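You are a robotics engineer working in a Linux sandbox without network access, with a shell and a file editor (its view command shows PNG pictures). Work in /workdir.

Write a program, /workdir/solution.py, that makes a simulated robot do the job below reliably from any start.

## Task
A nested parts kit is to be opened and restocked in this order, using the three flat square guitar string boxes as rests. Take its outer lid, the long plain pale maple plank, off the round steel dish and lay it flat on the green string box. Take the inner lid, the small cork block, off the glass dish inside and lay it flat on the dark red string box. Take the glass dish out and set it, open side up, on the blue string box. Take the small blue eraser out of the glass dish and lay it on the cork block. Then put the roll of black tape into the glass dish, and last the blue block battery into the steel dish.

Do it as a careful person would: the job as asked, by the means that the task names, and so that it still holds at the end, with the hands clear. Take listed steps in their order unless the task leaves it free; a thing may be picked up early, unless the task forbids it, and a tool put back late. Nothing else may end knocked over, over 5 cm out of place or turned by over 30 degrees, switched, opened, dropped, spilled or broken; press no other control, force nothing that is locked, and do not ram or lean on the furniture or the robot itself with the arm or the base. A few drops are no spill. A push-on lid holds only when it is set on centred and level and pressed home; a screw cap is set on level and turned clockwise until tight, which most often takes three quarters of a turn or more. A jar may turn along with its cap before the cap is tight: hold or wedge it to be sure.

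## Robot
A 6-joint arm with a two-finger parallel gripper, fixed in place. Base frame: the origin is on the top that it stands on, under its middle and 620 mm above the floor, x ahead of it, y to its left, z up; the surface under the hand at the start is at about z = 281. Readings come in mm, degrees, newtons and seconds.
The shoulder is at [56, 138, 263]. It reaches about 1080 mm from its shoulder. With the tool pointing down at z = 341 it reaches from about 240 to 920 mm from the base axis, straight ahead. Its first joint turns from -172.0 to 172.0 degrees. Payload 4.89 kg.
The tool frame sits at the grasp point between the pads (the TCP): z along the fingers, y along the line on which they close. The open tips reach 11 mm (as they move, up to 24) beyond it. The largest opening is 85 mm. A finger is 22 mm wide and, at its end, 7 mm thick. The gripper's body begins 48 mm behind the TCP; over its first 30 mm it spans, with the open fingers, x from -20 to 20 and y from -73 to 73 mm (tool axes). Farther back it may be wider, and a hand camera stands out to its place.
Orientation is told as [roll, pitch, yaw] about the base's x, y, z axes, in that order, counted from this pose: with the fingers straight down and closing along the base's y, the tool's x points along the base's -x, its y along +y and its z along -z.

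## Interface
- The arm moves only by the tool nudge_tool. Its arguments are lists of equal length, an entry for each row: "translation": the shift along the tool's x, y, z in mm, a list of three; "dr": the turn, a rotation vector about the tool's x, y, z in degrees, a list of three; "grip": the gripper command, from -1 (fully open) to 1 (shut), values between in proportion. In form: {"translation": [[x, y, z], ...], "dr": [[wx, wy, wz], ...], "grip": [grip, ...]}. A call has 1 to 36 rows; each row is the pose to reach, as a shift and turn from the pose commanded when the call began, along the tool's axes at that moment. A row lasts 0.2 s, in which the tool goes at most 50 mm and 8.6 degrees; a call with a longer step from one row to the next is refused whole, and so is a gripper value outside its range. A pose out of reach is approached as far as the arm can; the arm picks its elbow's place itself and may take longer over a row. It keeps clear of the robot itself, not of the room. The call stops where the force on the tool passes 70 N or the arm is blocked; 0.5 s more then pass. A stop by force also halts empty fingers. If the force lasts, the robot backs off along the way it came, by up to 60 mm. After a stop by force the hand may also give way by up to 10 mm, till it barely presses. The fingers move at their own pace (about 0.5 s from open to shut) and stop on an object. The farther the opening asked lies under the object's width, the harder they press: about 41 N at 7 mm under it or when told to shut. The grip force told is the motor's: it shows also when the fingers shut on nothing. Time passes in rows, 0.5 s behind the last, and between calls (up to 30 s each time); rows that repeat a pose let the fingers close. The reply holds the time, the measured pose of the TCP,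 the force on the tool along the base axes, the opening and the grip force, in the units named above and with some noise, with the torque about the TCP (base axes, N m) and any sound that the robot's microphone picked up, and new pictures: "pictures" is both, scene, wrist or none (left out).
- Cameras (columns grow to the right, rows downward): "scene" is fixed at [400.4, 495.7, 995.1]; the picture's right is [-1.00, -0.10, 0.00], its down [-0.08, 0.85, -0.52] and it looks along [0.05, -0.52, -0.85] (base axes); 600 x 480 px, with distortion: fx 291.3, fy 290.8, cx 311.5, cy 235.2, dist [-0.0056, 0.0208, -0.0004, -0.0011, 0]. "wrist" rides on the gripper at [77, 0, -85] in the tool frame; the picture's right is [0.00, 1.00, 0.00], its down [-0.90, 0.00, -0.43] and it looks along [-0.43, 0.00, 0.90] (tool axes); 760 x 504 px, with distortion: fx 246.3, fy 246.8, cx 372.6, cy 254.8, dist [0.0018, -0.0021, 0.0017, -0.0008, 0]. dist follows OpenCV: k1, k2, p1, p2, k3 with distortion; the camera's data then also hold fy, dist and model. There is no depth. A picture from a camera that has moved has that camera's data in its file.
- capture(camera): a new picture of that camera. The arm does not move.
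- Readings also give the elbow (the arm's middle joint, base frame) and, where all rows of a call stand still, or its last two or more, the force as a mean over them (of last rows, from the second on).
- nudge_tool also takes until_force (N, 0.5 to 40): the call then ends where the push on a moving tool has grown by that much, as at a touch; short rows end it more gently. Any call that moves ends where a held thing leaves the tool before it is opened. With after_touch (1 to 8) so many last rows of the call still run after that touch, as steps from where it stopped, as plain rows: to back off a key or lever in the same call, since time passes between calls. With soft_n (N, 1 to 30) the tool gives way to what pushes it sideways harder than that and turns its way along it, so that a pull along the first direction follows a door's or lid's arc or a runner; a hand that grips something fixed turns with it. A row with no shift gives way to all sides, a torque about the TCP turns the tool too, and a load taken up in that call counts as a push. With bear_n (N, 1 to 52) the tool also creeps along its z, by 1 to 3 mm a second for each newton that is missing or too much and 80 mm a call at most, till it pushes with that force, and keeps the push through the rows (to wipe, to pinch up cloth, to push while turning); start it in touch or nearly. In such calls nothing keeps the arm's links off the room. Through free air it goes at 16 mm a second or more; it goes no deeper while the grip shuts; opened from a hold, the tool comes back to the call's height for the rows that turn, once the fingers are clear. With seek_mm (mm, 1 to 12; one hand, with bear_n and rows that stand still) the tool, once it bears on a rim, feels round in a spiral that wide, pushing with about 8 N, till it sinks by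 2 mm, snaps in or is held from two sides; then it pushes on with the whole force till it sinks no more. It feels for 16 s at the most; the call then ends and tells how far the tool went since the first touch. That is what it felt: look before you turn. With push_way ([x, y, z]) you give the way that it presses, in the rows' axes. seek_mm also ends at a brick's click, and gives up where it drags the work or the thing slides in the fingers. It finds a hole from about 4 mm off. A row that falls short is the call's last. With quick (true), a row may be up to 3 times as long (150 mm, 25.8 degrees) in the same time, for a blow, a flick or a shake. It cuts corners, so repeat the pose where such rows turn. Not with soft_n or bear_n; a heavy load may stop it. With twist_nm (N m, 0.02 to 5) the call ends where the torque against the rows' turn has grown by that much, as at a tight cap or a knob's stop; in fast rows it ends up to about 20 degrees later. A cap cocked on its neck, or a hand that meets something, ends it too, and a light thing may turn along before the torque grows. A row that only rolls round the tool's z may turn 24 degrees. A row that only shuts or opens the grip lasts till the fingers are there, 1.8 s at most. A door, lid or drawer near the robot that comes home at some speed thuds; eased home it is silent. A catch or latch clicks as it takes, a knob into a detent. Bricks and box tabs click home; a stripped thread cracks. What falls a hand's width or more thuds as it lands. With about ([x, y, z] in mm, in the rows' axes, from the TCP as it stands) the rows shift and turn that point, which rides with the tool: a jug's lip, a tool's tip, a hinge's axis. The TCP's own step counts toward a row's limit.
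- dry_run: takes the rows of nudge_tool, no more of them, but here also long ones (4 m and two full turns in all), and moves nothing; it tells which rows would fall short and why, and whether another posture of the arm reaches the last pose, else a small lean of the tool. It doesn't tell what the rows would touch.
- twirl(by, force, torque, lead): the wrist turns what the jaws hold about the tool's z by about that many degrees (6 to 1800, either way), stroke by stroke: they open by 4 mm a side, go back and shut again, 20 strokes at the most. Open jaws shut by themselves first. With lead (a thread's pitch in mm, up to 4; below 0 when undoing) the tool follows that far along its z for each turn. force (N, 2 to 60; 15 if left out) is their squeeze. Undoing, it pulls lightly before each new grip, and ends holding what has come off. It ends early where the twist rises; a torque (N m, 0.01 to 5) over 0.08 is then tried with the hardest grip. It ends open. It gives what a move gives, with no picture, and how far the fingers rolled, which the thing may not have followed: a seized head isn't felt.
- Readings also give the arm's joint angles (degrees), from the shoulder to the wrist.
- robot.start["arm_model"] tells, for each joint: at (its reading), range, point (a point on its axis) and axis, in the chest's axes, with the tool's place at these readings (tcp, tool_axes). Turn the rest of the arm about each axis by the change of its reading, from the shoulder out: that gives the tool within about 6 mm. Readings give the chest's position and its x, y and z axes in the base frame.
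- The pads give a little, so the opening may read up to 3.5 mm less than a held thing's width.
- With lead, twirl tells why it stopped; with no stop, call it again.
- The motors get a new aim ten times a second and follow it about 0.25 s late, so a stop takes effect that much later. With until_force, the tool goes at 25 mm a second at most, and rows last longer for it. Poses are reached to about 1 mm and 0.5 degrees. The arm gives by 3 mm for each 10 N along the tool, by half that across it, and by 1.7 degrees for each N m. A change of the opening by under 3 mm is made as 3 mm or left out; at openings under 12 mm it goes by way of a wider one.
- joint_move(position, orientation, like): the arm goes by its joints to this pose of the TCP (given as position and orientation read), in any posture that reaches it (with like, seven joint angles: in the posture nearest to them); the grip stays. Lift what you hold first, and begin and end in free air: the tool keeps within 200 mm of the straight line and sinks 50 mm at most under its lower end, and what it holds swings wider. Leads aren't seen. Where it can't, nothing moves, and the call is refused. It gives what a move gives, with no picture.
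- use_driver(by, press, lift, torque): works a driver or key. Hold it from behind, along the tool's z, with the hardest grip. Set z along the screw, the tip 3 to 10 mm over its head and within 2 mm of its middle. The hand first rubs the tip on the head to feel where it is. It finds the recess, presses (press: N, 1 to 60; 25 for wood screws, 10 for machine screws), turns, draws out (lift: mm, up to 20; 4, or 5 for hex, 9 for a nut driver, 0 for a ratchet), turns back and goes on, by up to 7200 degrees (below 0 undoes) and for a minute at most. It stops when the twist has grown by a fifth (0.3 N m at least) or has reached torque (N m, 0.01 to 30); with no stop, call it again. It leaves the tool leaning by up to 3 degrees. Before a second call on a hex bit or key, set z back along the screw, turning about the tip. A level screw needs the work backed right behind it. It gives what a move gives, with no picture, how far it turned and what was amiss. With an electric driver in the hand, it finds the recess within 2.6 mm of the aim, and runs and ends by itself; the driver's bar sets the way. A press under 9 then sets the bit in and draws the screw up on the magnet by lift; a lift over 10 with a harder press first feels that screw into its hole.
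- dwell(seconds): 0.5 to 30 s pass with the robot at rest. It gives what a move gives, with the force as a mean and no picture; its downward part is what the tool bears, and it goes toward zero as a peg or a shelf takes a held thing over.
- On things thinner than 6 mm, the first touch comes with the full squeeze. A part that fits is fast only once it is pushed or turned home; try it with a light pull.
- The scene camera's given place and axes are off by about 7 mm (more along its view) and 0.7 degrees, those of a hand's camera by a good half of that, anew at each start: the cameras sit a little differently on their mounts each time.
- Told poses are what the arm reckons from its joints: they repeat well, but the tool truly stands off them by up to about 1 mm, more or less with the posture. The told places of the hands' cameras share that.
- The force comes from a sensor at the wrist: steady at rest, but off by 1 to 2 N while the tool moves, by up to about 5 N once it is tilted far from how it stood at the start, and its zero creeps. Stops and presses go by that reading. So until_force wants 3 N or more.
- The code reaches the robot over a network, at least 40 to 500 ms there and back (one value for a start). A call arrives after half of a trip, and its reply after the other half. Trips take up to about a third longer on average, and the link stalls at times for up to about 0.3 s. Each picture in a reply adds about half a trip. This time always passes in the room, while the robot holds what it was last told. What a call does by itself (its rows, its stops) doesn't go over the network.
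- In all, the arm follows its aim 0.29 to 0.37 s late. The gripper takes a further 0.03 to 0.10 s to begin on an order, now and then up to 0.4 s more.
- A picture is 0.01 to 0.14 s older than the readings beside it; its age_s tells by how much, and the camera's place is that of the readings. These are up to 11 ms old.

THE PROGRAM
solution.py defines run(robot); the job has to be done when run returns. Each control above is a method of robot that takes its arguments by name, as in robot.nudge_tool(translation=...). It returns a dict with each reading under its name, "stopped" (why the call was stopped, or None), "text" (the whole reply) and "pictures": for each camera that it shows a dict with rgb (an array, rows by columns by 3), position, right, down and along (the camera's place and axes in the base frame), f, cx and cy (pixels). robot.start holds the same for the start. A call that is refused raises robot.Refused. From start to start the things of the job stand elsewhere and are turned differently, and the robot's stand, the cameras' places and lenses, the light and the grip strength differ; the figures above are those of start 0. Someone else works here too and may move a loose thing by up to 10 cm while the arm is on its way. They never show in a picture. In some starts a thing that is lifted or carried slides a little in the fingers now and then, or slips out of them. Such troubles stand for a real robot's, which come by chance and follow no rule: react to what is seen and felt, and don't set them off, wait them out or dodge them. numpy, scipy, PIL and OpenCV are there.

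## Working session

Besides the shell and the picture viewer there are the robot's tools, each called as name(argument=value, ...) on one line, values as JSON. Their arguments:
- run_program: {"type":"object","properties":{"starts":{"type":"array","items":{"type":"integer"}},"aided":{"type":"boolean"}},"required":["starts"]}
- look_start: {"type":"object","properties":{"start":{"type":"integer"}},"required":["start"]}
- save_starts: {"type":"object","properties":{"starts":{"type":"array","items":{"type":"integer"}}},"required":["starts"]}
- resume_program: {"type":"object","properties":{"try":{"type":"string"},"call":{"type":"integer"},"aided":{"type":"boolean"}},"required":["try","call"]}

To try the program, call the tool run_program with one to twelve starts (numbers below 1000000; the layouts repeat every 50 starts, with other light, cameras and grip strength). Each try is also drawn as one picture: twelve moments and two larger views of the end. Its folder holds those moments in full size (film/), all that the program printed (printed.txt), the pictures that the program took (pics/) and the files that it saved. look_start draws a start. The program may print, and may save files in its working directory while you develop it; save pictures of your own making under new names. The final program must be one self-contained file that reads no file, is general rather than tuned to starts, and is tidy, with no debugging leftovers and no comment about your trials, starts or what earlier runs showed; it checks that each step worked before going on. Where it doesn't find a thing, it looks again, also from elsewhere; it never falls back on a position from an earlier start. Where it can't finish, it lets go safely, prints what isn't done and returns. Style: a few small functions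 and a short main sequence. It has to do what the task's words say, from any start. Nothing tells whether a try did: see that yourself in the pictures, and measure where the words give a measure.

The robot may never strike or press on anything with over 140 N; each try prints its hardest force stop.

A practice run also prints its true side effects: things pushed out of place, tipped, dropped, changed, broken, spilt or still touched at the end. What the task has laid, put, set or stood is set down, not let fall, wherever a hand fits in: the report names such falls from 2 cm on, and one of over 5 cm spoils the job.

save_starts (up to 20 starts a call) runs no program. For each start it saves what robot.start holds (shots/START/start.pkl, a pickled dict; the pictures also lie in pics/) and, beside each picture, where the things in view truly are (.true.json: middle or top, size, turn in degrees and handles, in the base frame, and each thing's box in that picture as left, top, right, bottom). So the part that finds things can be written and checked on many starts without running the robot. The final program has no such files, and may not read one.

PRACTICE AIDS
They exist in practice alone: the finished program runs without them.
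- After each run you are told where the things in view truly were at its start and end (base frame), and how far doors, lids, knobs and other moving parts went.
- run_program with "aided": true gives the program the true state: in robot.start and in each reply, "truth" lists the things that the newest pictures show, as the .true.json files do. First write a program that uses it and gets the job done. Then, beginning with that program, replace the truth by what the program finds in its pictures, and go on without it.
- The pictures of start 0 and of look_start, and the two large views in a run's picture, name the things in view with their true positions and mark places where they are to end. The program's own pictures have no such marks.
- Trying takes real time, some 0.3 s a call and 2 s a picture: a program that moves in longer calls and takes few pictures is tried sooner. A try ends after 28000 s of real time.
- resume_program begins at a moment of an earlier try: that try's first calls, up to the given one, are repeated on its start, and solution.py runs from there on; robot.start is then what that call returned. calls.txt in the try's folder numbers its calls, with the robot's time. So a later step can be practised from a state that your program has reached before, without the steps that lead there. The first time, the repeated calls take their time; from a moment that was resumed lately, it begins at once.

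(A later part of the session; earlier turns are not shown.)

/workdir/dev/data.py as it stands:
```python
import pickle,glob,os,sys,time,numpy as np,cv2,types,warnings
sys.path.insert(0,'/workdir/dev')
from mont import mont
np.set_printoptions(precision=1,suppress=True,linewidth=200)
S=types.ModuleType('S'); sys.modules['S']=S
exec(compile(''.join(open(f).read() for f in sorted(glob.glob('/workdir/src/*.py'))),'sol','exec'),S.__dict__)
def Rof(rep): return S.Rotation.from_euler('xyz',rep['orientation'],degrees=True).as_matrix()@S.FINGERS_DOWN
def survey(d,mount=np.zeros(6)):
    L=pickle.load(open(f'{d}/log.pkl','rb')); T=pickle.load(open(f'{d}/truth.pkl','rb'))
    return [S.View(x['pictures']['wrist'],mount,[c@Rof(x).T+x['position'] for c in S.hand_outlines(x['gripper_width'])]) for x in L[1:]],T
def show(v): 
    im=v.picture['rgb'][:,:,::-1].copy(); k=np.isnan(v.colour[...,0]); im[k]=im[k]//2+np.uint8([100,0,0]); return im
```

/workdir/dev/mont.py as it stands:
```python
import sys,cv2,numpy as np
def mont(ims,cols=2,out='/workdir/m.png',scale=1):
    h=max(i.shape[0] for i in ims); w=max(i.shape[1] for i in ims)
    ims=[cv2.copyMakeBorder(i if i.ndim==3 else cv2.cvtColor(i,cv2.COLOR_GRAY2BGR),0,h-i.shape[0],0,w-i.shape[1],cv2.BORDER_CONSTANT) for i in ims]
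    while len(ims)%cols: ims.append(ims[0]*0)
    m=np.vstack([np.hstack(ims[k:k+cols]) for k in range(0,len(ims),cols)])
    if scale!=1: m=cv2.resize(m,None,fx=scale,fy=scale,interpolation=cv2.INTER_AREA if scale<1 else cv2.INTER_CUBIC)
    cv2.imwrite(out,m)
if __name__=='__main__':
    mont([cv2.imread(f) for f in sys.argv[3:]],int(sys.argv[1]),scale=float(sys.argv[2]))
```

```bash
cd /workdir && cat src/e_survey.py src/f_arm.py
```

```text
# ---------------------------------------------------------------- the surroundings

def grain(view, grid, sigma):
    """The wood grain that a view shows on a plane, free of shading."""
    colour = view.sample(grid)
    pattern = blur(colour[..., 0] + 0.36 * colour[..., 1] + 0.3 * colour[..., 2], sigma)
    pattern[~(is_wood(*np.moveaxis(colour, 2, 0)) > 0.5)] = np.nan
    return pattern - blur(pattern, 2 * sigma)


def colour_patches(view, grid, sigma):
    """Where a view shows flat, strongly coloured things on a plane."""
    green, blue, _ = np.moveaxis(view.sample(grid + np.float32(7 * UP)), 2, 0)
    return blur(ramp(abs(green), 0.1, 0.2) + ramp(abs(blue - 0.25), 0.6, 0.85), sigma)


def align(views, grid, patterns, noise):
    """The change of the camera's mount that best brings the views' patterns together."""
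    terms = []
    for view, pattern in zip(views, patterns):
        ray = grid - np.float32(view.eye)
        dy, dx = np.gradient(pattern, grid[0, 1, 0] - grid[0, 0, 0])
        slope = np.dstack([dx, dy, -(dx * ray[..., 0] + dy * ray[..., 1]) / ray[..., 2]])[::2, ::2]
        lever = np.radians(np.cross(ray[::2, ::2], slope))
        terms.append(np.dstack([slope @ view.axes, lever @ view.axes, pattern[::2, ::2]]))
    usable = np.isfinite(terms).all(-1)
    terms = np.where(usable[..., None], terms, 0)
    terms -= usable[..., None] * terms.sum(0) / np.maximum(usable.sum(0), 1)[..., None]
    spread = ndimage.uniform_filter(terms[..., 6] ** 2, (1, 7, 7))[usable]
    terms = terms[usable] / (spread + np.median(spread) + noise)[:, None]
    return np.linalg.lstsq(terms[:, :6], terms[:, 6], rcond=None)[0]


def calibrate(views, centre, mount):
    """The correction of the camera's mount with which all views agree on the bench's pattern."""
    grid = level_grid(centre, 330, 2.0)
    coarse = [(colour_patches, sigma, 0.02) for sigma in (6, 5, 5, 4, 3, 3, 2, 2)]
    fine = [(grain, sigma, 1e-8) for sigma in (2, 2, 2, 1.5, 1.5, 1, 1, 1, 1, 1)]
    for pattern, sigma, noise in coarse + fine:
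        mount = mount + 1.3 * align(views, grid, [pattern(v, grid, sigma) for v in views], noise)
        for view in views:
            view.remount(mount)
    for view in views:
        view.develop()
    return mount


def find_back_board(views, centre):
    """The upright plane on whose grain the views agree best: (normal, offset), with
    point @ normal - offset as the distance in front of it."""
    grid = level_grid(centre, 600, 3.0)
    patterns = []
    for view in views:
        green = blur(view.colour[..., 0], 1)
        green[~(view.likeness(is_wood) > 0.5)] = np.nan
        patterns.append(np.clip(green - blur(green, 5), -0.02, 0.02))
    votes = np.zeros(grid.shape[:2])
    for height in range(40, 220, 3):
        seen = np.nan_to_num([v.sample(grid + np.float32(height * UP), p)
                              for v, p in zip(views, patterns)])
        votes += seen.sum(0) ** 2 - (seen ** 2).sum(0)
    lines = []
    for angle in np.arange(0, 180, 0.5):
        bins = np.rint((grid - centre) @ heading(angle)).astype(int).ravel() + 900
        total = ndimage.gaussian_filter1d(np.bincount(bins, votes.ravel()), 3)
        lines.append((total.max(), angle, total.argmax() - 900))
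    _, angle, distance = max(lines)
    normal = heading(angle + 180 * (distance > 0))
    return normal, centre @ normal - abs(distance)


def find_bench_end(views, origin, along, normal):
    """How far along the bench's wood begins, seen from the origin."""
    ahead, aside = np.meshgrid(np.arange(100, 420), np.arange(-60, 200, 4))
    grid = origin + ahead[..., None] * along + aside[..., None] * normal
    wood = mean_seen([view.sample(grid, view.likeness(is_wood)) for view in views]).filled(0)
    return origin @ along + ahead[0, ndimage.gaussian_filter1d(wood.mean(0), 5, order=1).argmax()]


def agreement(views, grid):
    """For each view: how well its fine detail on a plane matches that of the others."""
    seen = []
    for view in views:
        detail = view.sample(grid) * np.float32([2, 1, 1])
        detail -= blur(detail, 1.5)
        seen.append(detail / np.sqrt(blur(np.nansum(detail ** 2, -1), 1.5) + 2e-4)[..., None])
    count, seen = np.isfinite(seen).sum(0)[..., 0], np.nan_to_num(seen)
    total = seen.sum(0)
    return [blur((detail * (total - detail)).sum(-1) / (count + 0.5), 1.5) for detail in seen]


def height_map(views, grid, levels):
    """The heights of what stands on the grid, by a sweep of level planes through the views."""
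    shape, step = grid.shape[:2], grid[0, 1, 0] - grid[0, 0, 0]
    eyes = [(view.eye - grid[0, 0]) / [step, step, 1] for view in views]
    best = np.zeros((len(views),) + shape, np.float32)
    level = np.zeros(best.shape, np.uint8)
    for k, height in enumerate(levels):
        for i, score in enumerate(agreement(views, grid + np.float32(height * UP))):
            part = height / eyes[i][2]
            along_rays = np.c_[(1 - part) * np.eye(2), part * eyes[i][:2]]
            score = cv2.warpAffine(score, cv2.invertAffineTransform(along_rays), shape)
            level[i][score > best[i]] = k
            best[i] = np.maximum(best[i], score + 0.1 * (k == 0))
    votes = np.zeros((len(levels),) + shape, np.uint8)
    for i, eye in enumerate(eyes):
        y, x = np.nonzero(best[i] > 0.22)
        part = levels[level[i, y, x]] / eye[2]
        cells = np.rint([y + part * (eye[1] - y), x + part * (eye[0] - x)]).astype(int)
        hits = np.zeros_like(votes)
        hits[(level[i, y, x], *cells.clip(0, shape[0] - 1))] = 1
        votes += ndimage.maximum_filter1d(hits, 2, 0)
    return ((votes >= 4) * levels[:, None, None]).max(0)


class Room:
    """What is known of the bench, its back board, the clutter and the kit."""
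    LEVELS = np.arange(0, 121, 3)
    CELL = 2.5

    def __init__(self):
        self.kit = Kit()
        self.bench = NOMINAL_BENCH
        self.normal, self.offset = UP, -np.inf
        self.along, self.end = heading(0), 1000.0
        self.leeway = 40.0
        self.grid = self.bare = self.heights = self.distances = None

    def off_board(self, points):
        return points @ self.normal - self.offset

    def on_bench(self, point):
        return point * LEVEL + self.bench * UP

    def map_clutter(self, views, centre):
        self.grid = level_grid(centre, 480, self.CELL)
        self.heights = height_map(views, self.grid, self.LEVELS) * (self.off_board(self.grid) > 14)
        wood = [view.sample(self.grid, view.likeness(is_wood)) for view in views]
        self.bare = blur(mean_seen(wood).filled(0), 1.5) > 0.65
        self.unclutter(self.kit.known())

    def unclutter(self, things):
        """Takes the kit's things, and mere specks, out of the clutter."""
        for thing in things:
            low = self.heights < thing.top[2] - self.bench + 10
            self.heights[thing.outside(self.grid) < 11 * low] = 0
        patches, _ = ndimage.label(self.heights > 6, np.ones((3, 3)))
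        self.heights[(np.bincount(patches.ravel()) < 8)[patches] | (patches == 0)] = 0
        self.distances = np.array([
            cv2.distanceTransform(np.uint8(self.heights <= level), cv2.DIST_L2, 5).clip(0, 99)
            for level in self.LEVELS]) * self.CELL

    def gap(self, points, but=(), board=True):
        """The level distance from each point to the nearest obstacle that reaches up to it."""
        gap = np.where(points[..., 2] > self.bench, self.off_board(points) if board else 99.0, 0)
        if self.distances is not None:
            x, y, z = np.moveaxis((points - self.grid[0, 0]) / [self.CELL, self.CELL, 3], -1, 0)
            gap = np.minimum(gap, ndimage.map_coordinates(self.distances, [z, y, x], order=0,
                                                          mode="nearest"))
        for thing in self.kit.known(but):
            low = points[..., 2] < thing.top[2]
            gap[low] = np.minimum(gap[low], thing.gap(points[low]))
        return gap

    def support(self, thing):
        """The height at which a thing rests at its place. Boxes and steel dish stay below."""
        seats = [other.seat(thing)[2] for other in self.kit.known([thing])
                 if thing.bite and other.size[0] > 60 and other.foot[2] < self.bench + 45
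                 and other.outside(thing.foot) < 0]
        return max(seats + [self.bench])

    def match(self, thing, views, reach):
        """A score, and a copy of the thing where the views show it best within that reach."""
        hiding = [other.hull() for other in self.kit.known([thing, self.kit.glass])
                  if other.foot[2] > thing.top[2] - 1 or other.colour is thing.colour]
        maps = [(view, view.likeness(thing.colour, hiding)) for view in views]
        fits = []
        for guess in [replace(thing), *likely_places(thing, maps, reach)]:
            ray = np.mean([view.eye for view in views], 0) - guess.foot
            for variant in variants(guess, len(views) == 2):
                if self.grid is not None:
                    height = self.support(variant)
                    rise = height - guess.foot[2] + (variant.size[2] - guess.size[2]) / 2
                    variant.foot = (guess.foot + rise * ray / ray[2]) * LEVEL + height * UP
                score, seen = refine(variant, maps)
                expected = 1.1 + 0.3 * (apart(seen.foot, thing.foot) < 8)
                fits.append((score * expected if seen.size == thing.size else score, seen))
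        return max(fits, key=lambda fit: fit[0])

    def spot(self, thing, views, reach=130, around=None, doubt=1.0):
        """Updates a thing's place from the views, if they show it."""
        guess = thing if around is None else replace(thing, foot=around)
        score, seen = self.match(guess, views, reach)
        if score < doubt * thing.contrast:
            return False
        thing.size, thing.foot, thing.yaw = seen.size, seen.foot, seen.yaw
        return True


# ---------------------------------------------------------------- the arm

def fingertip(width):
    """How far the fingertips reach beyond the TCP at this opening."""
    return np.interp(width, [0, 24, 40, 56, 66, 76, 85], [23.7, 23.8, 22.5, 19.5, 17.2, 14, 10.8])


def hand_hulls(width, pad=5):
    """Corner points, in the tool frame, of the parts of the hand that its camera sees."""
    tip, inner = fingertip(width) + pad, width / 2 - pad
    finger = list(product((inner, inner + 12 + 2 * pad), (tip, tip - 48)))
    linkage = [(inner, tip - 42), (inner + 36, tip - 46), (76, -68), (0, -62)]
    palm = list(product((0, 46), (-47, -64)))
    return [np.array([(x, side * y, z) for y, z in part for x in (-half - pad, half + pad)])
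            for part, half in ((finger, 11), (linkage, 17), (palm, 15)) for side in (-1, 1)]


def hand_points(opening, width):
    """Points, in the tool frame, that fill the hand as it closes from the opening to the width."""
    tip, inner = fingertip(width), opening / 2
    finger = block((-11, 11), (0, 1), (-40, 0), step=8)
    finger[:, 1] *= 7 - 0.15 * finger[:, 2]
    half = np.vstack([finger + (0, inner, tip),
                      block((-22, 22), (0, inner + 30), (tip - 40, tip - 40)),
                      block((-22, 22), (inner + 30, 74), (-60, -60)),
                      block((-32, 32), (0, 44), (-42, -42)),
                      block((-58, 100), (0, 22), (-66, -66)),
                      lattice((-58, 100), (0, 11, 22), (-80, -95, -115))])
    body = [42 * heading(np.arange(0, 360, 30)) - back * UP for back in range(80, 300, 25)]
    return np.vstack([half, half * (1, -1, 1), *body])


def posture(tcp, pointing):
    """For tool poses: the wrist's place, the shoulder's axis and the tool's x at zero spin."""
    wrist = tcp - HAND_LENGTH * pointing
    swing = np.degrees(np.arcsin(SIDE_OFFSET / np.maximum(apart(wrist, SHOULDER), SIDE_OFFSET)))
    across = heading(bearing(wrist - SHOULDER) - swing + 90)
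    return wrist, across, unit(np.cross(across, pointing))


def overreach(room, tcp, pointing):
    """By about how much tool poses lie too far out: beyond the arm's length, or so far that
    the upper arm would come down on the bench's end."""
    wrist, across, back = posture(tcp, pointing)
    root = SHOULDER + SIDE_OFFSET * across
    way = wrist + WRIST_LINK * back - root
    stretch = length(way)
    bend = (UPPER_ARM ** 2 + stretch ** 2 - FOREARM ** 2) / (2 * UPPER_ARM * stretch)
    rise = np.arcsin(way[..., 2] / stretch) + np.arccos(bend.clip(-1, 1))
    rise = np.arctan2(np.sin(rise), np.cos(rise) * (np.cross(across, UP) @ room.along))
    clearance = ((room.end - root @ room.along) * np.sin(rise)
                 - (room.bench - SHOULDER[2]) * np.cos(rise))
    return np.maximum(stretch - FULL_STRETCH, 1.5 * (UPPER_ARM_ROOM - clearance))


def spin(tcp, axes):
    """The angle of the arm's last joint."""
    zero = posture(tcp, axes[..., 2])[2]
    return -bearing(np.einsum("...i,...ij->...j", zero, axes))


def route(start, end):
    """Poses between two, on which the wrist goes straight and its last joint turns evenly."""
    spins = np.array([spin(*start), spin(*end)])
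    count = 2 + int(max(length(end[0] - start[0]) / 25, np.ptp(spins) / 7,
                        length(end[1][:, 2] - start[1][:, 2]) * 10))
    for part in np.linspace(0, 1, count):
        straight = (1 - part) * start[1][:, 2] + part * end[1][:, 2]
        z = unit(straight)
        tcp = (1 - part) * start[0] + part * end[0] + HAND_LENGTH * (z - straight) * LEVEL
        x = turn(spins @ (1 - part, part) * z) @ posture(tcp, z)[2]
        yield tcp, np.stack([x, np.cross(z, x), z], -1)


@dataclass
class Hold:
    """How a thing sits in the hand: its foot and its axes in the tool frame."""
    thing: Thing
    foot: np.ndarray
    axes: np.ndarray
    width: float
    opening: float

    @property
    def parting(self):
        """The opening with which the thing is let go."""
        return min(self.width + (8 if self.thing.bore else 15), WIDE_OPEN)

    def points(self):
        """Points on the thing, with room for it to sag in the fingers."""
        under, top = self.thing.body()
        return np.vstack([under - 0.7 * self.thing.bite * UP, top]) @ self.axes.T + self.foot


class Arm:
    def __init__(self, robot):
        self.robot, self.room = robot, Room()
        self.mount = np.zeros(6)
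        self.opening = WIDE_OPEN
        self.hold = None
        self.read(robot.start)

    def read(self, reply):
        self.tcp = np.array(reply["position"], float)
        self.axes = Rotation.from_euler("xyz", reply["orientation"], True).as_matrix() @ FINGERS_DOWN
        self.width = reply["gripper_width"]
        if self.hold:
            thing = self.hold.thing
            thing.foot = self.tcp + self.axes @ self.hold.foot
            thing.yaw = bearing(self.axes @ self.hold.axes[:, 0])
            if self.width < 0.55 * self.hold.width:
                self.hold = None
                thing.foot[2] = self.room.support(thing)
                raise Setback(f"the {thing.name} slipped out of the fingers")

    def attainable(self, tcp, axes):
        """The pose, moved as far as is needed to be in reach and keep the arm off the board."""
        for _ in range(300):
            wrist = tcp - HAND_LENGTH * axes[:, 2]
            if overreach(self.room, tcp, axes[:, 2]) > 1:
                tcp = tcp - 2 * unit((wrist - SHOULDER) * (1, 1, 0.1))
            elif self.room.off_board(wrist) < WRIST_ROOM - 3:
                tcp = tcp + 2 * self.room.normal
            else:
                return tcp, axes
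        raise Setback("the arm cannot get there")

    def follow(self, poses, pace=35, **options):
        """Goes through the poses and tells whether it got to the last."""
        rows = [(self.tcp, self.axes)]
        for tcp, axes in poses:
            last, facing = rows[-1]
            swing = turn_vector(facing.T @ axes)
            count = 1 + int(max(length(tcp - last) / pace, length(swing) / 8))
            rows += [(last + part * (tcp - last), facing @ turn(part * swing))
                     for part in np.arange(1, count + 1) / count]
        rows = rows[1:] + rows[-1:]
        for first in range(0, len(rows), 36):
            batch = rows[first:first + 36]
            reply = self.robot.nudge_tool(
                translation=[((tcp - self.tcp) @ self.axes).tolist() for tcp, _ in batch],
                dr=[turn_vector(self.axes.T @ axes).tolist() for _, axes in batch],
                grip=[1 - 2 * self.opening / WIDE_OPEN] * len(batch), **options)
            self.read(reply)
            if reply["stopped"]:
                return False
        return True

    def shift(self, way, pace=20, **options):
        return self.follow([(self.tcp + way, self.axes)], pace, **options)

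    def touch(self, way, force=4):
        """Goes that way slowly and tells whether it was stopped by a touch."""
        return not self.shift(way, pace=4, until_force=force)

    def set_fingers(self, opening):
        self.opening = float(min(opening, WIDE_OPEN))
        self.follow([(self.tcp, self.axes)] * 2)

    def travel(self, tcp, axes):
        """Goes to a pose, over whatever is in the way. A load is kept low and ends above it."""
        poses = list(route((self.tcp, self.axes), (tcp, axes)))
        shape, but, floor = hand_points(self.width, self.width), (), self.room.bench + 95
        if self.hold:
            shape, but, floor = np.vstack([shape, self.hold.points()]), [self.hold.thing], 0
        heights = []
        for place, facing in poses:
            lift = max(0, floor - place[2])
            while lift < 200 and self.room.gap(shape @ facing.T + place + (lift - 14) * UP,
                                               but, board=False).min() < 16:
                lift += 5
            heights.append(place[2] + lift)
        path = [(place * LEVEL + height * UP, facing)
                for (place, facing), height in zip(poses, ndimage.maximum_filter1d(heights, 3))]
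        path += [] if self.hold else [(tcp, axes)]
        if not self.follow([self.attainable(*pose) for pose in path]):
            raise Setback("the arm was stopped on its way")

    def look(self):
        hulls = hand_hulls(self.width)
        if self.hold:
            hulls.append(self.hold.foot + 1.08 * (self.hold.points() - self.hold.foot))
        picture = self.robot.capture(camera="wrist")["pictures"]["wrist"]
        return View(picture, self.mount, [hull @ self.axes.T + self.tcp for hull in hulls])

    def look_from(self, tcp, axes):
        self.travel(tcp, axes)
        return self.look()
```

```bash
cd /workdir && cat src/g_plan.py src/h_act.py
```

```text
# ---------------------------------------------------------------- planning

@dataclass
class Plan:
    """A tool pose that takes or leaves a thing; the price tells how awkward it is."""
    price: float = np.inf
    tcp: np.ndarray = None
    axes: np.ndarray = None
    hold: Hold = None
    thing: Thing = None

    def __lt__(self, other):
        return self.price < other.price


def crowding(gap):
    return np.where(gap < 2.5, np.inf, 90 * ramp(gap, 16, 0) ** 2)


def cheapest(room, tcp, axes, cost, shape, but=()):
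    """The price and index of the best among those tool poses that the arm can take."""
    wrist, excess = tcp - HAND_LENGTH * axes[..., 2], overreach(room, tcp, axes[..., 2])
    twist = abs(spin(tcp, axes))
    allowed = ((excess < 0) & (twist < 172) & (apart(wrist, SHOULDER) > 230)
               & (room.off_board(wrist) > WRIST_ROOM))
    cost = np.where(allowed, cost + 0.03 * twist + 8 * ramp(excess, -38, 0), np.inf)
    best = (np.inf, 0)
    for i in np.argsort(cost)[:300]:
        if cost[i] >= best[0]:
            break
        best = min(best, (cost[i] + crowding(room.gap(shape @ axes[i].T + tcp[i], but).min()), i))
    return best


def leaning_poses(point, aims, yaw):
    """Tool poses that have the point at one of the aims in the tool frame, and their costs."""
    choices = lattice(span(56, 7), span(56, 7), span(180, 30))
    axes = turn(choices * LEVEL) @ turn((choices + yaw) * UP) @ FINGERS_DOWN
    cost = 0.3 * length(choices * LEVEL) + 0.06 * abs(choices[:, 2])
    return (np.vstack([point - axes @ aim for aim in aims]), np.tile(axes, (len(aims), 1, 1)),
            np.tile(cost, len(aims)))


def plan_look(room, point, distance, yaw, other_eye=None):
    """A pose that shows the point from as nearly above as may be, well beside the other eye."""
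    aims = lattice([35, 65], span(distance / 3, distance / 3), distance + np.array([0, 60, 150]))
    tcp, axes, cost = leaning_poses(point, aims, yaw)
    rays = tcp + axes @ CAMERA - point
    cost += 0.08 * length(rays) + 0.5 * abs(angle_between(rays, UP) - 8)
    if other_eye is not None:
        cost += 30 * ramp(angle_between(rays, other_eye - point), 26, 0)
    cost[tcp[:, 2] < room.bench + 90] = np.inf
    price, i = cheapest(room, tcp, axes, cost, hand_points(WIDE_OPEN, 0))
    return Plan(price, tcp[i], axes[i])


def plan_grasp(room, thing, side, pitch, by_wall):
    """The best grasp with that pitch, across the thing's width (side 0) or length (side 90).
    Fingers that lean far out may stay shy of their full depth."""
    width = thing.size[0] / 2 - thing.bore if by_wall else thing.size[side == 0]
    opening = min(width + (16 if by_wall or width < 12 else 22), WIDE_OPEN)
    twists = span(180, 10) if thing.bore else span(np.interp(thing.size[0], [26, 36, 80], [45, 20, 0]), 5)
    twist, roll, flip, shy = lattice(twists, [0] if by_wall else span(12, 6), [0, 180],
                                     np.arange(0, 0.8, 0.08) if abs(pitch) > 45 else [0]).T
    jaws = attitude(np.c_[thing.yaw + side + twist, roll, 0 * roll])
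    tool = turn([0, pitch, 0]) @ turn(flip[:, None] * UP) @ FINGERS_DOWN
    corner, slant = 11 * abs(np.sin(np.radians(pitch))), abs(np.sin(np.radians(roll)))
    rise = np.maximum(thing.size[2] - thing.bite,
                      min(3, thing.size[2] / 4) + corner + (opening / 2 + 7) * slant)
    depth = thing.size[2] - rise + corner / 2 - slant * width / 2
    tips = np.c_[tool[:, 0, 2] * depth / 2, 0 * rise + by_wall * (thing.bore + width / 2), rise]
    tcp = tips - (fingertip(width) + shy * depth)[:, None] * tool[..., 2]
    cost = (abs(twist) * (not thing.bore) + 2 * abs(roll) + abs(pitch) * (2 if by_wall else 0.3)
            + 20 * shy + 100 * shy ** 2 + side / 30)
    cost[depth < 0.6 * min(thing.bite, thing.size[2] - 1)] = np.inf
    for failed in thing.failed_grasps:
        cost += 20 * ramp(length(turn_vector(failed.T @ jaws @ tool)), 30, 0)
    places = thing.foot + np.einsum("nij,nj->ni", jaws, tcp)
    price, i = cheapest(room, places, jaws @ tool, cost, hand_points(opening, width), [thing])
    hold = Hold(thing, -tcp[i] @ tool[i], tool[i].T @ turn(-side * UP), width, opening)
    return Plan(price, places[i], jaws[i] @ tool[i], hold)


def resting_places(room, thing, target, reach, but=()):
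    """Rows of x, y, z, yaw and cost: where on the target the thing has room."""
    offsets = lattice(span(reach, reach / 8), span(reach, reach / 8), [0])
    feet = target.seat(thing) + offsets[length(offsets) <= reach]
    rows = []
    for swing in span(93, 3) if thing.size[0] > 150 else span(180, 15):
        points = thing.body()[0] @ turn((thing.yaw + swing) * UP).T + feet[:, None]
        gap = np.minimum(room.gap(points + (1 - min(3, target.size[2])) * UP, [thing, target, *but]),
                         target.gap(points + UP)).min(1)
        cost = crowding(gap) + 0.8 * apart(feet, target.foot) + 0.03 * abs(swing)
        rows.append(np.c_[feet, np.full(len(feet), thing.yaw + swing), cost][np.isfinite(cost)])
    return np.vstack(rows)


def plan_set_down(room, hold, places):
    """The best of the places for this hold. Near the board, a plank goes down edge first."""
    if not len(places):
        return Plan()
    index, roll = lattice(range(len(places)), span(26, 2) if hold.width > 60 else [0]).T
    places = places[index.astype(int)]
    flat = turn(places[:, 3:4] * UP)
    rolled = attitude(np.c_[places[:, 3], roll, 0 * roll])
    edge = -np.sign(roll)[:, None] * hold.width / 2
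    axes = rolled @ hold.axes.T
    tcp = places[:, :3] + edge * (flat - rolled)[..., 1] - axes @ hold.foot
    price, i = cheapest(room, tcp, axes, places[:, 4] + 0.2 * abs(roll) + 0.03 * roll ** 2,
                        hand_points(hold.parting, hold.width), [hold.thing])
    return Plan(price, tcp[i], axes[i], hold,
                replace(hold.thing, foot=places[i, :3], yaw=places[i, 3]))


def plan_move(room, thing, target, reach=0, but=()):
    """The grasp and set-down that are best together; the latter bears the whole price."""
    by_wall = bool(thing.bore) and room.kit.glass in (thing, target)
    places = resting_places(room, thing, target, reach + target.size[1] / 5, but)
    steepest = 6 if by_wall else 30 if thing.size[0] > 60 else 60
    grasps = [plan_grasp(room, thing, side, pitch, by_wall) for pitch in span(steepest, 6)
              for side in ([0, 90] if thing.size[0] < 50 else [0])]
    best = (Plan(), Plan())
    for grasp in sorted(grasps):
        if grasp.price + places[:, 4].min(initial=np.inf) < best[1].price:
            set_down = plan_set_down(room, grasp.hold, places)
            set_down.price += grasp.price
            best = (grasp, set_down) if set_down < best[1] else best
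    return best


def free_patch(room, thing):
    """A bare patch of the bench for the thing, within easy reach and out of the plank's way."""
    points = np.float64(room.grid)
    handy = ((room.off_board(points) > WRIST_ROOM + 40) & (abs(apart(points, SHOULDER) - 600) < 210)
             & (apart(points, room.kit.green.foot) > 220))
    bare = ndimage.distance_transform_edt(np.pad(room.bare, 1))[1:-1, 1:-1] * room.CELL
    clear = np.minimum(room.gap(points + UP, [thing]), bare).clip(0, max(55, 0.55 * thing.size[0]))
    merit = clear - 0.04 * apart(points, thing.foot)
    return Thing("bench", (20, 20, 0), foot=points[handy][merit[handy].argmax()])


# ---------------------------------------------------------------- looking

def look_at(arm, point, distance, yaw=None, other_eye=None):
    yaw = bearing(arm.axes[:, 1]) - 90 if yaw is None else yaw
    pose = plan_look(arm.room, point, distance, yaw, other_eye)
    return arm.look_from(pose.tcp, pose.axes) if pose.price < np.inf else arm.look()


def standoff(thing):
    return 80 + 0.45 * thing.size[0]


def look_around(arm, centre):
    """Pictures of the bench from high above the centre."""
    facing = bearing(centre - SHOULDER)
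    return [arm.look_from(centre + turn(facing * UP) @ place, turn((facing + yaw) * UP) @ FINGERS_DOWN)
            for *place, yaw in [(-190, 70, 310, 0), (-190, -80, 310, 0), (-70, -80, 280, 0),
                                (-90, -20, 270, -70), (-90, 20, 270, 70), (-40, 90, 270, 0)]]


def look_along_board(arm, centre):
    """Pictures of the strip of bench between the centre and the back board."""
    normal, along = arm.room.normal, arm.room.along
    corner = centre - arm.room.off_board(centre) * normal
    stations = np.arange(-230, 400, 100)
    return [look_at(arm, corner + station * along + out * normal, 200, bearing(normal) + yaw)
            for out, yaw, way in ((250, 60, 1), (110, 120, -1)) for station in stations[::way]]


def search(arm, thing):
    """Looks for a thing all over the bench."""
    centre = arm.room.on_bench(arm.room.kit.steel.foot)
    views = look_around(arm, centre) + look_along_board(arm, centre)
    if not arm.room.spot(thing, views, 620, around=centre):
        raise Setback(f"the {thing.name} was not found")


def locate(arm, thing):
    """Finds a thing from close by; where it is not seen, from farther off and then anywhere."""
    misses = 0
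    for _ in range(7):
        if thing.foot is None or misses == 3:
            search(arm, thing)
            misses = 0
        place, distance = thing.top, standoff(thing) + 55 * misses
        yaw = bearing(place - SHOULDER) + 75 * (-1) ** misses if misses else None
        views = [look_at(arm, place, distance, yaw)]
        views.append(look_at(arm, place, distance, other_eye=views[0].eye))
        misses = 0 if arm.room.spot(thing, views, 130 + 50 * misses) else misses + 1
        if not misses and apart(place, thing.foot) < 35:
            return views
    raise Setback(f"the {thing.name} was not seen clearly")


def find_kit(arm):
    """Roughly where the kit stands: between the green and the red box. Until both are seen,
    the hand only turns about, above the bench and high up."""
    room, home = arm.room, arm.tcp
    boxes = [room.kit.green, room.kit.red]
    view = View(arm.robot.capture(camera="scene")["pictures"]["scene"])
    for yaw in (0, -60, 60, -120, 120, 0, None):
        middle = view.eye + view.axes[:, 2] * (room.bench - view.eye[2]) / view.axes[2, 2]
        found = [box.foot for box in boxes
                 if box.foot is not None or room.spot(box, [view], 650, middle, doubt=1.7)]
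        if len(found) == 2:
            return np.mean(found, 0)
        if yaw is not None:
            place = np.mean([home, home, *found], 0) * LEVEL + home[2] * UP
            view = arm.look_from(place, turn((bearing(place - SHOULDER) + yaw) * UP) @ FINGERS_DOWN)
    raise Setback("the string boxes were not found")


def feel_bench(arm):
    """Takes the bench's height from a touch on the plank, which tops the closed kit."""
    room, kit = arm.room, arm.room.kit
    arm.travel(kit.plank.top + 70 * UP, turn(bearing(kit.plank.top - SHOULDER) * UP) @ FINGERS_DOWN)
    arm.set_fingers(20)
    touched = arm.touch(-62 * UP)
    stack = kit.steel.floor + sum(thing.size[2] for thing in (kit.glass, kit.cork, kit.plank))
    bench = arm.tcp[2] - fingertip(arm.width) - stack - 0.6
    arm.shift(60 * UP)
    arm.set_fingers(WIDE_OPEN)
    if not touched:
        raise Setback("the maple plank was not felt where it was seen")
    room.bench = bench
    kit.plank.foot[2] = bench + stack - kit.plank.size[2]


def survey(arm):
    """Calibrates the hand camera and finds the bench, its back board, the kit and the clutter."""
    arm.room, arm.mount = Room(), np.zeros(6)
    room, kit = arm.room, arm.room.kit
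    centre = find_kit(arm)
    views = look_around(arm, centre)
    arm.mount = calibrate(views, centre, arm.mount)
    if not room.spot(kit.plank, views, 260, around=centre + 50 * UP):
        raise Setback("the maple plank was not found")
    feel_bench(arm)
    centre = room.on_bench(kit.plank.foot)
    arm.mount = calibrate(views, centre, arm.mount)
    room.normal, room.offset = find_back_board(views, centre)
    outward = (centre - SHOULDER) * LEVEL
    room.along = unit(outward - outward @ room.normal * room.normal)
    room.end = find_bench_end(views, room.on_bench(SHOULDER), room.along, room.normal)
    views += look_along_board(arm, centre)
    arm.mount = calibrate(views, centre, arm.mount)
    room.spot(kit.plank, views)
    if not room.spot(kit.steel, views, around=centre):
        raise Setback("the steel dish was not found")
    for thing in (kit.green, kit.red, kit.blue, kit.tape, kit.battery):
        room.spot(thing, views, 560, around=centre)
    for thing, under in ((kit.glass, kit.steel), (kit.cork, kit.glass)):
        thing.foot, thing.yaw = under.seat(thing), kit.plank.yaw
    room.map_clutter(views, centre - 120 * room.normal + 80 * room.along)
    return True


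# ---------------------------------------------------------------- handling

def withdraw(arm):
    arm.touch(-25 * arm.axes[:, 2], force=8)
    arm.shift(-45 * arm.axes[:, 2])
    arm.set_fingers(WIDE_OPEN)


def approach(arm, grasp):
    """Brings the hand before a thing and looks whether it is still there; against glare,
    also from aside."""
    thing = grasp.hold.thing
    before, hover = thing.foot, grasp.tcp - standoff(thing) * grasp.axes[:, 2]
    view = arm.look_from(hover, grasp.axes)
    seen = arm.room.spot(thing, [view])
    if not seen:
        aside = look_at(arm, thing.top, standoff(thing), other_eye=view.eye)
        seen = arm.room.spot(thing, [view, aside])
        arm.travel(hover, grasp.axes)
    if not seen or apart(before, thing.foot) > 8:
        raise Setback(f"the {thing.name} has moved")


def pick(arm, grasp):
    """Takes hold of a thing and lifts it a little."""
    hold, thing, ahead = grasp.hold, grasp.hold.thing, grasp.axes[:, 2]
    approach(arm, grasp)
    thing.failed_grasps += (grasp.axes,)
    arm.set_fingers(hold.opening)
    arm.follow([(grasp.tcp - 45 * ahead, grasp.axes)])
    beyond = 3 * (thing.size[2] < 8)
    if arm.touch(grasp.tcp + beyond * ahead - arm.tcp):
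        if arm.tcp[2] > grasp.tcp[2] + min(4, thing.size[2] / 2):
            withdraw(arm)
            raise Setback(f"the fingers met something on their way to the {thing.name}")
        arm.shift(1.2 * UP)
    arm.set_fingers(0)
    if not 0.6 * hold.width < arm.width < hold.opening - 6:
        arm.set_fingers(hold.opening)
        withdraw(arm)
        raise Setback(f"the fingers missed the {thing.name}")
    arm.hold, thing.failed_grasps = hold, ()
    arm.follow([arm.attainable(arm.tcp + 15 * UP, arm.axes)], pace=5)


def glance(arm, target, yaw):
    """Looks past the load, turned to that yaw, at the thing on which it is to go."""
    hold = arm.hold
    axes = turn(yaw * UP) @ hold.axes.T
    for side, back in ((0, 0), (70, 40), (-70, 40), (0, 110)):
        if hold.thing is arm.room.kit.plank:
            aside = heading(yaw + 90)
            way = (aside * np.sign(aside @ arm.room.normal) * (135 + back) + side * heading(yaw)
                   + (50 + back) * UP)
        else:
            way = -axes @ (78, side, 60 + 0.4 * target.size[0] + back)
        if arm.room.spot(target, [arm.look_from(target.top + way, axes)]):
            return
    raise Setback(f"the {target.name} was not found")


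def let_go(arm):
    opening, arm.hold = arm.hold.parting, None
    arm.set_fingers(opening)
    withdraw(arm)


def set_down(arm, target):
    """Lowers the load onto the target until it bears, and lets go."""
    room, hold, thing = arm.room, arm.hold, arm.hold.thing
    for looked in (False, True):
        plan = plan_set_down(room, hold, resting_places(room, thing, target, target.size[1] / 4))
        if plan.price == np.inf:
            raise Setback(f"there is no room for the {thing.name} on the {target.name}")
        if target.colour and not looked:
            glance(arm, target, plan.thing.yaw)
    arm.travel(plan.tcp, plan.axes)
    if not arm.touch(plan.tcp - 25 * UP - arm.tcp) or arm.tcp[2] > plan.tcp[2] + thing.bite + 4:
        arm.shift(25 * UP)
        raise Setback(f"the {thing.name} did not come to rest on the {target.name}")
    let_go(arm)
    thing.foot, thing.yaw = plan.thing.foot, plan.thing.yaw


def slide(arm, thing, way):
    """Draws a flat thing along under the fingertips."""
    tcp, axes, cost = leaning_poses(thing.top + 12 * UP, [fingertip(20) * UP], bearing(way))
    price, i = cheapest(arm.room, tcp, axes, cost, hand_points(20, 20), [thing])
    if price == np.inf:
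        raise Setback(f"the {thing.name} is out of reach")
    arm.travel(tcp[i] - 80 * axes[i, :, 2], axes[i])
    arm.set_fingers(20)
    if arm.touch(tcp[i] - arm.tcp) or arm.touch(-16 * UP):
        pressed = arm.tcp - 1.5 * UP
        arm.follow([(pressed, arm.axes), arm.attainable(pressed + way, arm.axes)], pace=4)
    withdraw(arm)


def move(arm, thing, target):
    """Moves a thing onto a target; by way of the bare bench if no one grasp will do."""
    arm.room.unclutter([thing])
    grasp, plan = plan_move(arm.room, thing, target)
    if plan.price == np.inf:
        target = free_patch(arm.room, thing)
        grasp, plan = plan_move(arm.room, thing, target)
    if plan.price == np.inf:
        raise Setback(f"the {thing.name} is out of reach")
    pick(arm, grasp)
    set_down(arm, target)


def make_room(arm):
    """Where the plank has no room on the green box, sets a small thing aside or draws the
    box out a little, within its leeway. Tells whether it did."""
    room, kit = arm.room, arm.room.kit
    locate(arm, kit.green)
    direct = plan_move(room, kit.plank, kit.green)[1]
    if direct.price < 55:
        return False
    for but, bother in (((), 15), ((kit.tape, kit.battery), 25)):
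        plan = plan_move(room, kit.plank, kit.green, room.leeway, but)[1]
        if plan.price - 0.5 * room.leeway + bother < min(direct.price, 100):
            break
    else:
        return False
    for thing in but:
        if thing.foot is not None and plan.thing.outside(thing.hull()).min() < 12:
            locate(arm, thing)
            move(arm, thing, free_patch(room, thing))
            return True
    before, way = kit.green.foot, (plan.thing.foot - kit.green.foot) * LEVEL
    if min(length(way), room.leeway) < 8:
        return False
    slide(arm, kit.green, way * min(1, room.leeway / length(way)))
    locate(arm, kit.green)
    room.leeway = max(0, room.leeway - max(10, apart(before, kit.green.foot)))
    return True


# ---------------------------------------------------------------- the job

def insist(arm, action, *things, attempts=14):
    """Repeats an action until it reports success, and tells whether it did."""
    for _ in range(attempts):
        try:
            if action(arm, *things):
                return True
        except (Setback, arm.robot.Refused) as setback:
            print(f"Setback: {setback}.")
    return False


def work_at(arm, thing, target):
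    """Looks whether the thing rests on its target; if not, makes one move toward that."""
    room, kit = arm.room, arm.room.kit
    if arm.hold:
        set_down(arm, free_patch(room, arm.hold.thing))
        locate(arm, target)
    if thing is kit.eraser and thing.foot is None:
        thing.foot = kit.glass.seat(thing)
    views = locate(arm, thing)
    if target.foot is None or (apart(thing.foot, target.foot) < 60 and not room.spot(target, views)):
        locate(arm, target)
    if thing.rests_on(target):
        return True
    if thing is not kit.plank or not make_room(arm):
        move(arm, thing, target)
    return False


def stand_clear(arm):
    """Puts down what the hand still holds, on the bare bench if it can, and raises the hand."""
    try:
        if arm.hold:
            set_down(arm, free_patch(arm.room, arm.hold.thing))
    finally:
        if arm.hold:
            arm.touch(-250 * UP)
            let_go(arm)
    return arm.follow([arm.attainable(arm.room.on_bench(arm.tcp) + 260 * UP, arm.axes)])


def run(robot):
    arm = Arm(robot)
    surveyed = insist(arm, survey, attempts=3)
    undone = steps = arm.room.kit.steps()
    if surveyed:
        undone = list(dropwhile(lambda step: insist(arm, work_at, *step), steps))
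    if not undone:
        undone = [step for step in steps[:-1] if not insist(arm, work_at, *step, attempts=4)]
    insist(arm, stand_clear, attempts=2)
    for thing, target in undone:
        print(f"Not done: the {thing.name} was not seen to rest on the {target.name}.")
```

```bash
cd /workdir && ls runs/018_start14 runs/018_start14/pics | head -70; cat dev/hook.py; cat dev/cal.py; cat dev/vw.py; cat dev/ev.py
```

```text
runs/018_start14:
calls.txt
dev.pkl
dev.txt
film
film.png
pics
printed.txt
solution.py
v001.png
v003.png
v005.png
v007.png
v009.png
v011.png
v013.png
v014.png
v016.png
v018.png
v020.png
v022.png
v024.png
v026.png
v027.png
v029.png
v031.png
v033.png
v035.png
v037.png
v039.png

runs/018_start14/pics:
000_scene.json
000_scene.png
000_wrist.json
000_wrist.png
001_scene.json
001_scene.png
003_wrist.json
003_wrist.png
006_wrist.json
006_wrist.png
008_wrist.json
008_wrist.png
011_wrist.json
011_wrist.png
014_wrist.json
014_wrist.png
016_wrist.json
016_wrist.png
017_scene.json
017_scene.png
019_wrist.json
019_wrist.png
022_wrist.json
022_wrist.png
024_wrist.json
024_wrist.png
027_wrist.json
027_wrist.png
030_wrist.json
030_wrist.png
032_wrist.json
032_wrist.png
033_scene.json
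033_scene.png
035_wrist.json
035_wrist.png
038_wrist.json
038_wrist.png


# ======================= dev hook
import pickle as _pk, time as _tm, traceback as _tb, copy as _cp
_NAMES={'maple plank':'maple blank','cork block':'cork sanding block','glass dish':'glass dish','eraser':'blue fret eraser','tape':'black insulating tape','battery':'block battery','steel dish':'steel parts dish','green box':'green string box','red box':'red string box','blue box':'blue string box'}
_T={}; _SP=[]; _ST={'call':0,'pic':0,'clock':0}; _LOG=open('dev.txt','w',buffering=1); _VW={}
np.set_printoptions(precision=1,suppress=True,linewidth=200)
def _log(*a): print('[%d]'%_ST['call'],*a,file=_LOG)
class _Proxy:
    def __init__(s,r): s.r=r; s.start=r.start; s.Refused=r.Refused; s.take(r.start)
    def take(s,rep):
        tr=rep.get('truth')
        for t in (tr['things'] if isinstance(tr,dict) else tr or []): _T[t['name']]=t
        _ST['clock']=rep.get('clock',_ST['clock'])
        return rep
    def nudge_tool(s,**k):
        _ST['call']+=1; rep=s.take(s.r.nudge_tool(**k))
        if rep['stopped'] or 'until_force' in k or len(k['grip'])==3 or 'hear' in rep['text'] or 'sound' in rep['text']:
            _log('   nudge',len(k['grip']),k.get('until_force',''),rep['position'],rep['orientation'],'F',rep['contact_force'],'w',rep['gripper_width'],(rep['stopped'] or '')[:110],{a:b for a,b in rep.items() if 'sound' in a or 'hear' in a} or '')
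        return rep
    def capture(s,**k):
        _ST['call']+=1; rep=s.take(s.r.capture(**k))
        for p in rep['pictures'].values():
            p['id']=_ST['call']; cv2.imwrite('v%03d.png'%p['id'],p['rgb'][:,:,::-1])
        return rep
_vinit=View.__init__
def _vi(s,picture,mount=np.zeros(6),hiding=()):
    _vinit(s,picture,mount,hiding)
    if 'id' in picture: _VW[picture['id']]=({k:v for k,v in picture.items() if k!='rgb'},[np.float32(h) for h in hiding],_cp.deepcopy(_T))
View.__init__=_vi
def _state(kit): return {k:(t.size,None if t.foot is None else t.foot.copy(),t.yaw) for k,t in vars(kit).items()}
_bf=Room.match
def _mt(*a,**k):
    r=_bf(*a,**k); _ST['fit']=r; return r
Room.match=_mt
_spot=Room.spot
def _sp(room,thing,views,reach=130,around=None,**kw):
    st=_state(room.kit); ok=_spot(room,thing,views,reach,around,**kw); t=_T.get(_NAMES[thing.name]); sc,raw=_ST['fit']
    _SP.append(dict(name=thing.name,state=st,views=[v.picture.get('id') for v in views],reach=reach,around=around,truth=t,mount=_ST['arm'].mount,bench=room.bench,call=_ST['call']))
    e=''
    if t and thing.foot is None: e='BAD'
    elif t:
        tf=np.array([*t['centre'][:2],t['foot_top_z'][0]]); e='err %s yaw %.0f tilt %s'%(thing.foot-tf,0 if thing.bore else wrap(thing.yaw-t['yaw'],90 if thing.size[0]==thing.size[1] else 180),t['tilt'])
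        if apart(thing.foot,tf)>4 or not ok or abs(thing.foot[2]-tf[2])>3: e+=' BAD'
    _log('spot',thing.name,len(views),ok,'%.2f'%sc,thing.foot,'%.0f'%thing.yaw,thing.size,e)
    if _TRUTH and t and 'BAD' in e:
        thing.foot=tf; thing.yaw=t['yaw']; thing.size=st[[k for k,x in vars(room.kit).items() if x is thing][0]][0]; return True
    return ok
Room.spot=_sp
def _wrap(name,show):
    f=globals()[name]
    def g(*a,**k):
        t=_tm.time()
        try: r=f(*a,**k)
        except Setback as e:
            _log(name,'SETBACK',e); raise
        _log(name,show(a,r),'(%.1fs)'%(_tm.time()-t)); return r
    globals()[name]=g
def _pl(p): return 'none' if p.tcp is None else '%.0f %s lean %.0f spin %.0f %s'%(p.price,p.tcp,np.degrees(np.arccos(min(1,-p.axes[2,2]))),spin(p.tcp,p.axes),'' if p.thing is None else '-> %s %.0f'%(p.thing.foot,p.thing.yaw))
_wrap('plan_move',lambda a,r:'%s>%s %s: %s | %s'%(a[1].name,a[2].name,[len(x) if isinstance(x,tuple) else x for x in a[3:]],_pl(r[0]),_pl(r[1])))
_wrap('calibrate',lambda a,r:r); _wrap('find_back_board',lambda a,r:'%.1f %.1f'%(bearing(r[0]),a[1]@r[0]-r[1])); _wrap('feel_bench',lambda a,r:a[0].room.bench)
for _n in ('pick','set_down','slide','survey'): _wrap(_n,lambda a,r:'done')
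_wrap('work_at',lambda a,r:'%s %s'%(a[1].name,r)); _wrap('find_bench_end',lambda a,r:r)
_ai=Arm.__init__
def _ain(s,*a): _ST['arm']=s; _ai(s,*a)
Arm.__init__=_ain
_run=run
def run(robot):
    t=_tm.time()
    try: _run(_Proxy(robot))
    except Exception: print(_tb.format_exc()[-400:])
    r=_ST['arm'].room
    _pk.dump(dict(spots=_SP,views=_VW,room=(r.bench,r.normal,r.offset,r.grid,r.heights),end=_state(r.kit)),open('dev.pkl','wb'))
    _log('end clock',_ST['clock'],'real %.0f'%(_tm.time()-t))
from data import *
def load(d,n=6,first=0):
    P=pickle.load(open(d+'/dev.pkl','rb')); ks=[k for k in sorted(P['views']) if len(P['views'][k][1])][first:first+n]
    vs=[S.View(dict(P['views'][k][0],rgb=cv2.imread(f'{d}/v{k:03d}.png')[:,:,::-1]),np.zeros(6),P['views'][k][1]) for k in ks]
    return vs,np.array([*P['views'][ks[-1]][2]['steel parts dish']['centre'][:2],281.]),P
def ortho(vs,c,m):
    g=S.level_grid(c,330,1.5); o=[]
    for v in vs:
        v.remount(np.array(m,float)); im=np.float32(v.picture['rgb'][:,:,::-1]); im[np.isnan(v.colour[...,0])]=np.nan; o.append(v.sample(g,im))
    return np.uint8(S.mean_seen(o).filled(0))[::-1]
def votes(views,centre):
    grid = S.level_grid(centre, 600, 3.0); patterns = []
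    for view in views:
        green = S.blur(view.colour[..., 0], 1)
        green[~(view.likeness(S.is_wood) > 0.5)] = np.nan
        patterns.append(np.clip(green - S.blur(green, 5), -0.02, 0.02))
    votes = np.zeros(grid.shape[:2])
    for height in range(40, 220, 3):
        seen = np.nan_to_num([v.sample(grid + np.float32(height * S.UP), p) for v, p in zip(views, patterns)])
        votes += seen.sum(0) ** 2 - (seen ** 2).sum(0)
    return votes,patterns
def g3(a): return cv2.cvtColor(np.uint8(np.clip(np.nan_to_num(a),0,1)*255),cv2.COLOR_GRAY2BGR)
NM={'plank':'maple blank','green':'green string box','red':'red string box','blue':'blue string box','steel':'steel parts dish','tape':'black insulating tape'}
def truekit(P):
    ks=[k for k in sorted(P['views']) if len(P['views'][k][1])]; T=P['views'][ks[5]][2]; k=S.Kit()
    for a,b in NM.items():
        t=getattr(k,a); t.foot=np.array([*T[b]['centre'][:2],T[b]['foot_top_z'][0]]); t.yaw=T[b]['yaw']
    return k
def overlay(v,k):
    im=v.picture['rgb'][:,:,::-1].copy()
    for t in k.known():
        p,a,b=t.edges(); p=p[b[:,2]>0]@S.turn(t.yaw*S.UP).T+t.foot
        for x,y in zip(*v.project(p)): cv2.circle(im,(round(x),round(y)),1,(0,0,255),-1)
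    return im
import sys; args=sys.argv[1:]; sys.argv=sys.argv[:1]
from ev import *
ims=[]
for a in args:
    r,call,name=a.split(':'); d=glob.glob('/workdir/runs/'+r.replace('_','_start'))[0]; D,view=load(d)
    s=[s for s in D['spots'] if s['call']==int(call) and name in s['name']][0]; room,th=setup(D,s)
    vs=[view(k,s['mount']) for k in s['views']]; sc,f=room.match(th,vs,s['reach']); t=s['truth']
    tr=S.replace(th,foot=np.array([*t['centre'][:2],t['foot_top_z'][0]]),yaw=t['yaw']) if t else th
    for v in vs[:2]:
        x,y=v.project(tr.hull()); cx,cy=x.mean(),y.mean(); rad=max(np.ptp(x),np.ptp(y))*.75+8; k=130/rad
        M=np.float32([[k,0,130-k*cx],[0,k,130-k*cy]]); W=lambda im:cv2.warpAffine(np.ascontiguousarray(im),M,(260,260))
        g=lambda z:cv2.cvtColor(W(np.clip(np.nan_to_num(z,nan=128),0,255).astype('u1')),cv2.COLOR_GRAY2BGR)
        L=g(v.likeness(th.colour)*255)
        for o,c in ((tr,(0,200,0)),(f,(0,0,255))):
            for px,py in zip(*v.project(o.edges()[0]@S.turn(o.yaw*S.UP).T+o.foot)): cv2.circle(L,(int(k*(px-cx)+130),int(k*(py-cy)+130)),1,c,-1)
        im=W(v.picture['rgb'][:,:,::-1]); cv2.putText(im,a+' %.2f'%sc,(2,14),0,.45,(255,255,255),1)
        ims+=[im,L]+([g(128+v.colour[...,0]*600),g(v.colour[...,1]*170),g(200+v.colour[...,2]*80)] if os.environ.get('CH') else [])
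mont(ims,5 if os.environ.get('CH') else 6)
from data import *
import collections,copy
from multiprocessing import Pool
def load(d):
    D=pickle.load(open(d+'/dev.pkl','rb')); C={}
    def view(k,mount):
        if k not in C:
            p,h,T=D['views'][k]; C[k]=S.View(dict(p,rgb=cv2.imread(f'{d}/v{k:03d}.png')[:,:,::-1]),mount,h)
        C[k].remount(mount); return C[k]
    return D,view
def setup(D,s):
    room=S.Room(); room.bench=s['bench']; room.grid=None if s['state']['glass'][1] is None else 1
    for k,(size,foot,yaw) in s['state'].items():
        t=getattr(room.kit,k); t.foot=None if foot is None else foot.copy(); t.yaw=yaw
        if max(size)<50 and 48 not in size: t.size=size
    th=[t for t in vars(room.kit).values() if t.name==s['name']][0]
    if s.get('around') is not None: th.foot=s['around']
    return room,th
def work(d):
    D,view=load(d); out=[]; M=pickle.load(open('/workdir/dev/mounts.pkl','rb')).get(d)
    for s in D['spots']:
        if not s['truth'] or (NAME and not any(n in s['name'] for n in NAME.split(','))) or None in s['views'] or not D['views'][s['views'][0]][1]: continue
        room,th=setup(D,s); t=s['truth']; tf=np.array([*t['centre'][:2],t['foot_top_z'][0]])
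        vs=[view(k,s['mount'] if M is None else M) for k in s['views']]; t0=time.time()
        sc,f=room.match(th,vs,s['reach']); e=f.foot-tf
        ey=0 if th.bore else S.wrap(f.yaw-t['yaw'],90 if th.size[0]==th.size[1] else 180)
        t1=time.time()-t0; fs=0
        if os.environ.get('FP') and len(vs)<3:
            tr=S.replace(th,foot=tf,yaw=t['yaw']); h=tr.hull(); h=h.mean(0)+1.15*(h-h.mean(0)); ws=[copy.copy(v) for v in vs]
            for w in ws: w.colour=w.hide(w.colour.copy(),[h])
            fs=room.match(th,ws,230)[0]
        out.append((d[-11:],s['call'],th.name,min(len(vs),3),sc,e,ey,f.size,t['tilt'],t1,fs))
    return out
NAME=sys.argv[1].strip('-') if len(sys.argv)>1 else ''
if __name__=='__main__':
    cv2.setNumThreads(1)
    ds=sorted(sum([glob.glob('/workdir/runs/'+a+'*') for a in sys.argv[2:]],[]))
    with Pool(2) as p: R=sum(p.map(work,ds,1),[])
    G=collections.defaultdict(list)
    for r in R:
        if np.hypot(*r[5][:2])>4 or abs(r[5][2])>3 or abs(r[6])>10: print('BAD',*r[:4],'%.2f'%r[4],r[5],'%.0f'%r[6],*r[7:9])
        else: G[r[2:4]].append(r)
    for k,g in sorted(G.items()):
        sc=[r[4] for r in g]; lo=g[int(np.argmin(sc))]; e=[np.hypot(*r[5][:2]) for r in g]
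        print('%-12s %d n%-3d score min %.2f (%s %d) med %.2f  err mean %.1f max %.1f yaw %.1f  t %.1f FP %.2f'%(*k,len(g),min(sc),*lo[:2],np.median(sc),np.mean(e),max(e),max(abs(r[6]) for r in g),np.mean([r[9] for r in g]),max(r[10] for r in g)))
```

```bash
cd /workdir && python3 dev/mont.py 2 0.9 runs/018_start14/v001.png runs/018_start14/v003.png runs/018_start14/v007.png runs/018_start14/v013.png; ls m.png dev/m.png -la
```

```text
-rw-r--r-- 1 agent agent 1907788 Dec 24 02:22 m.pngls: cannot access 'dev/m.png': No such file or directory
```

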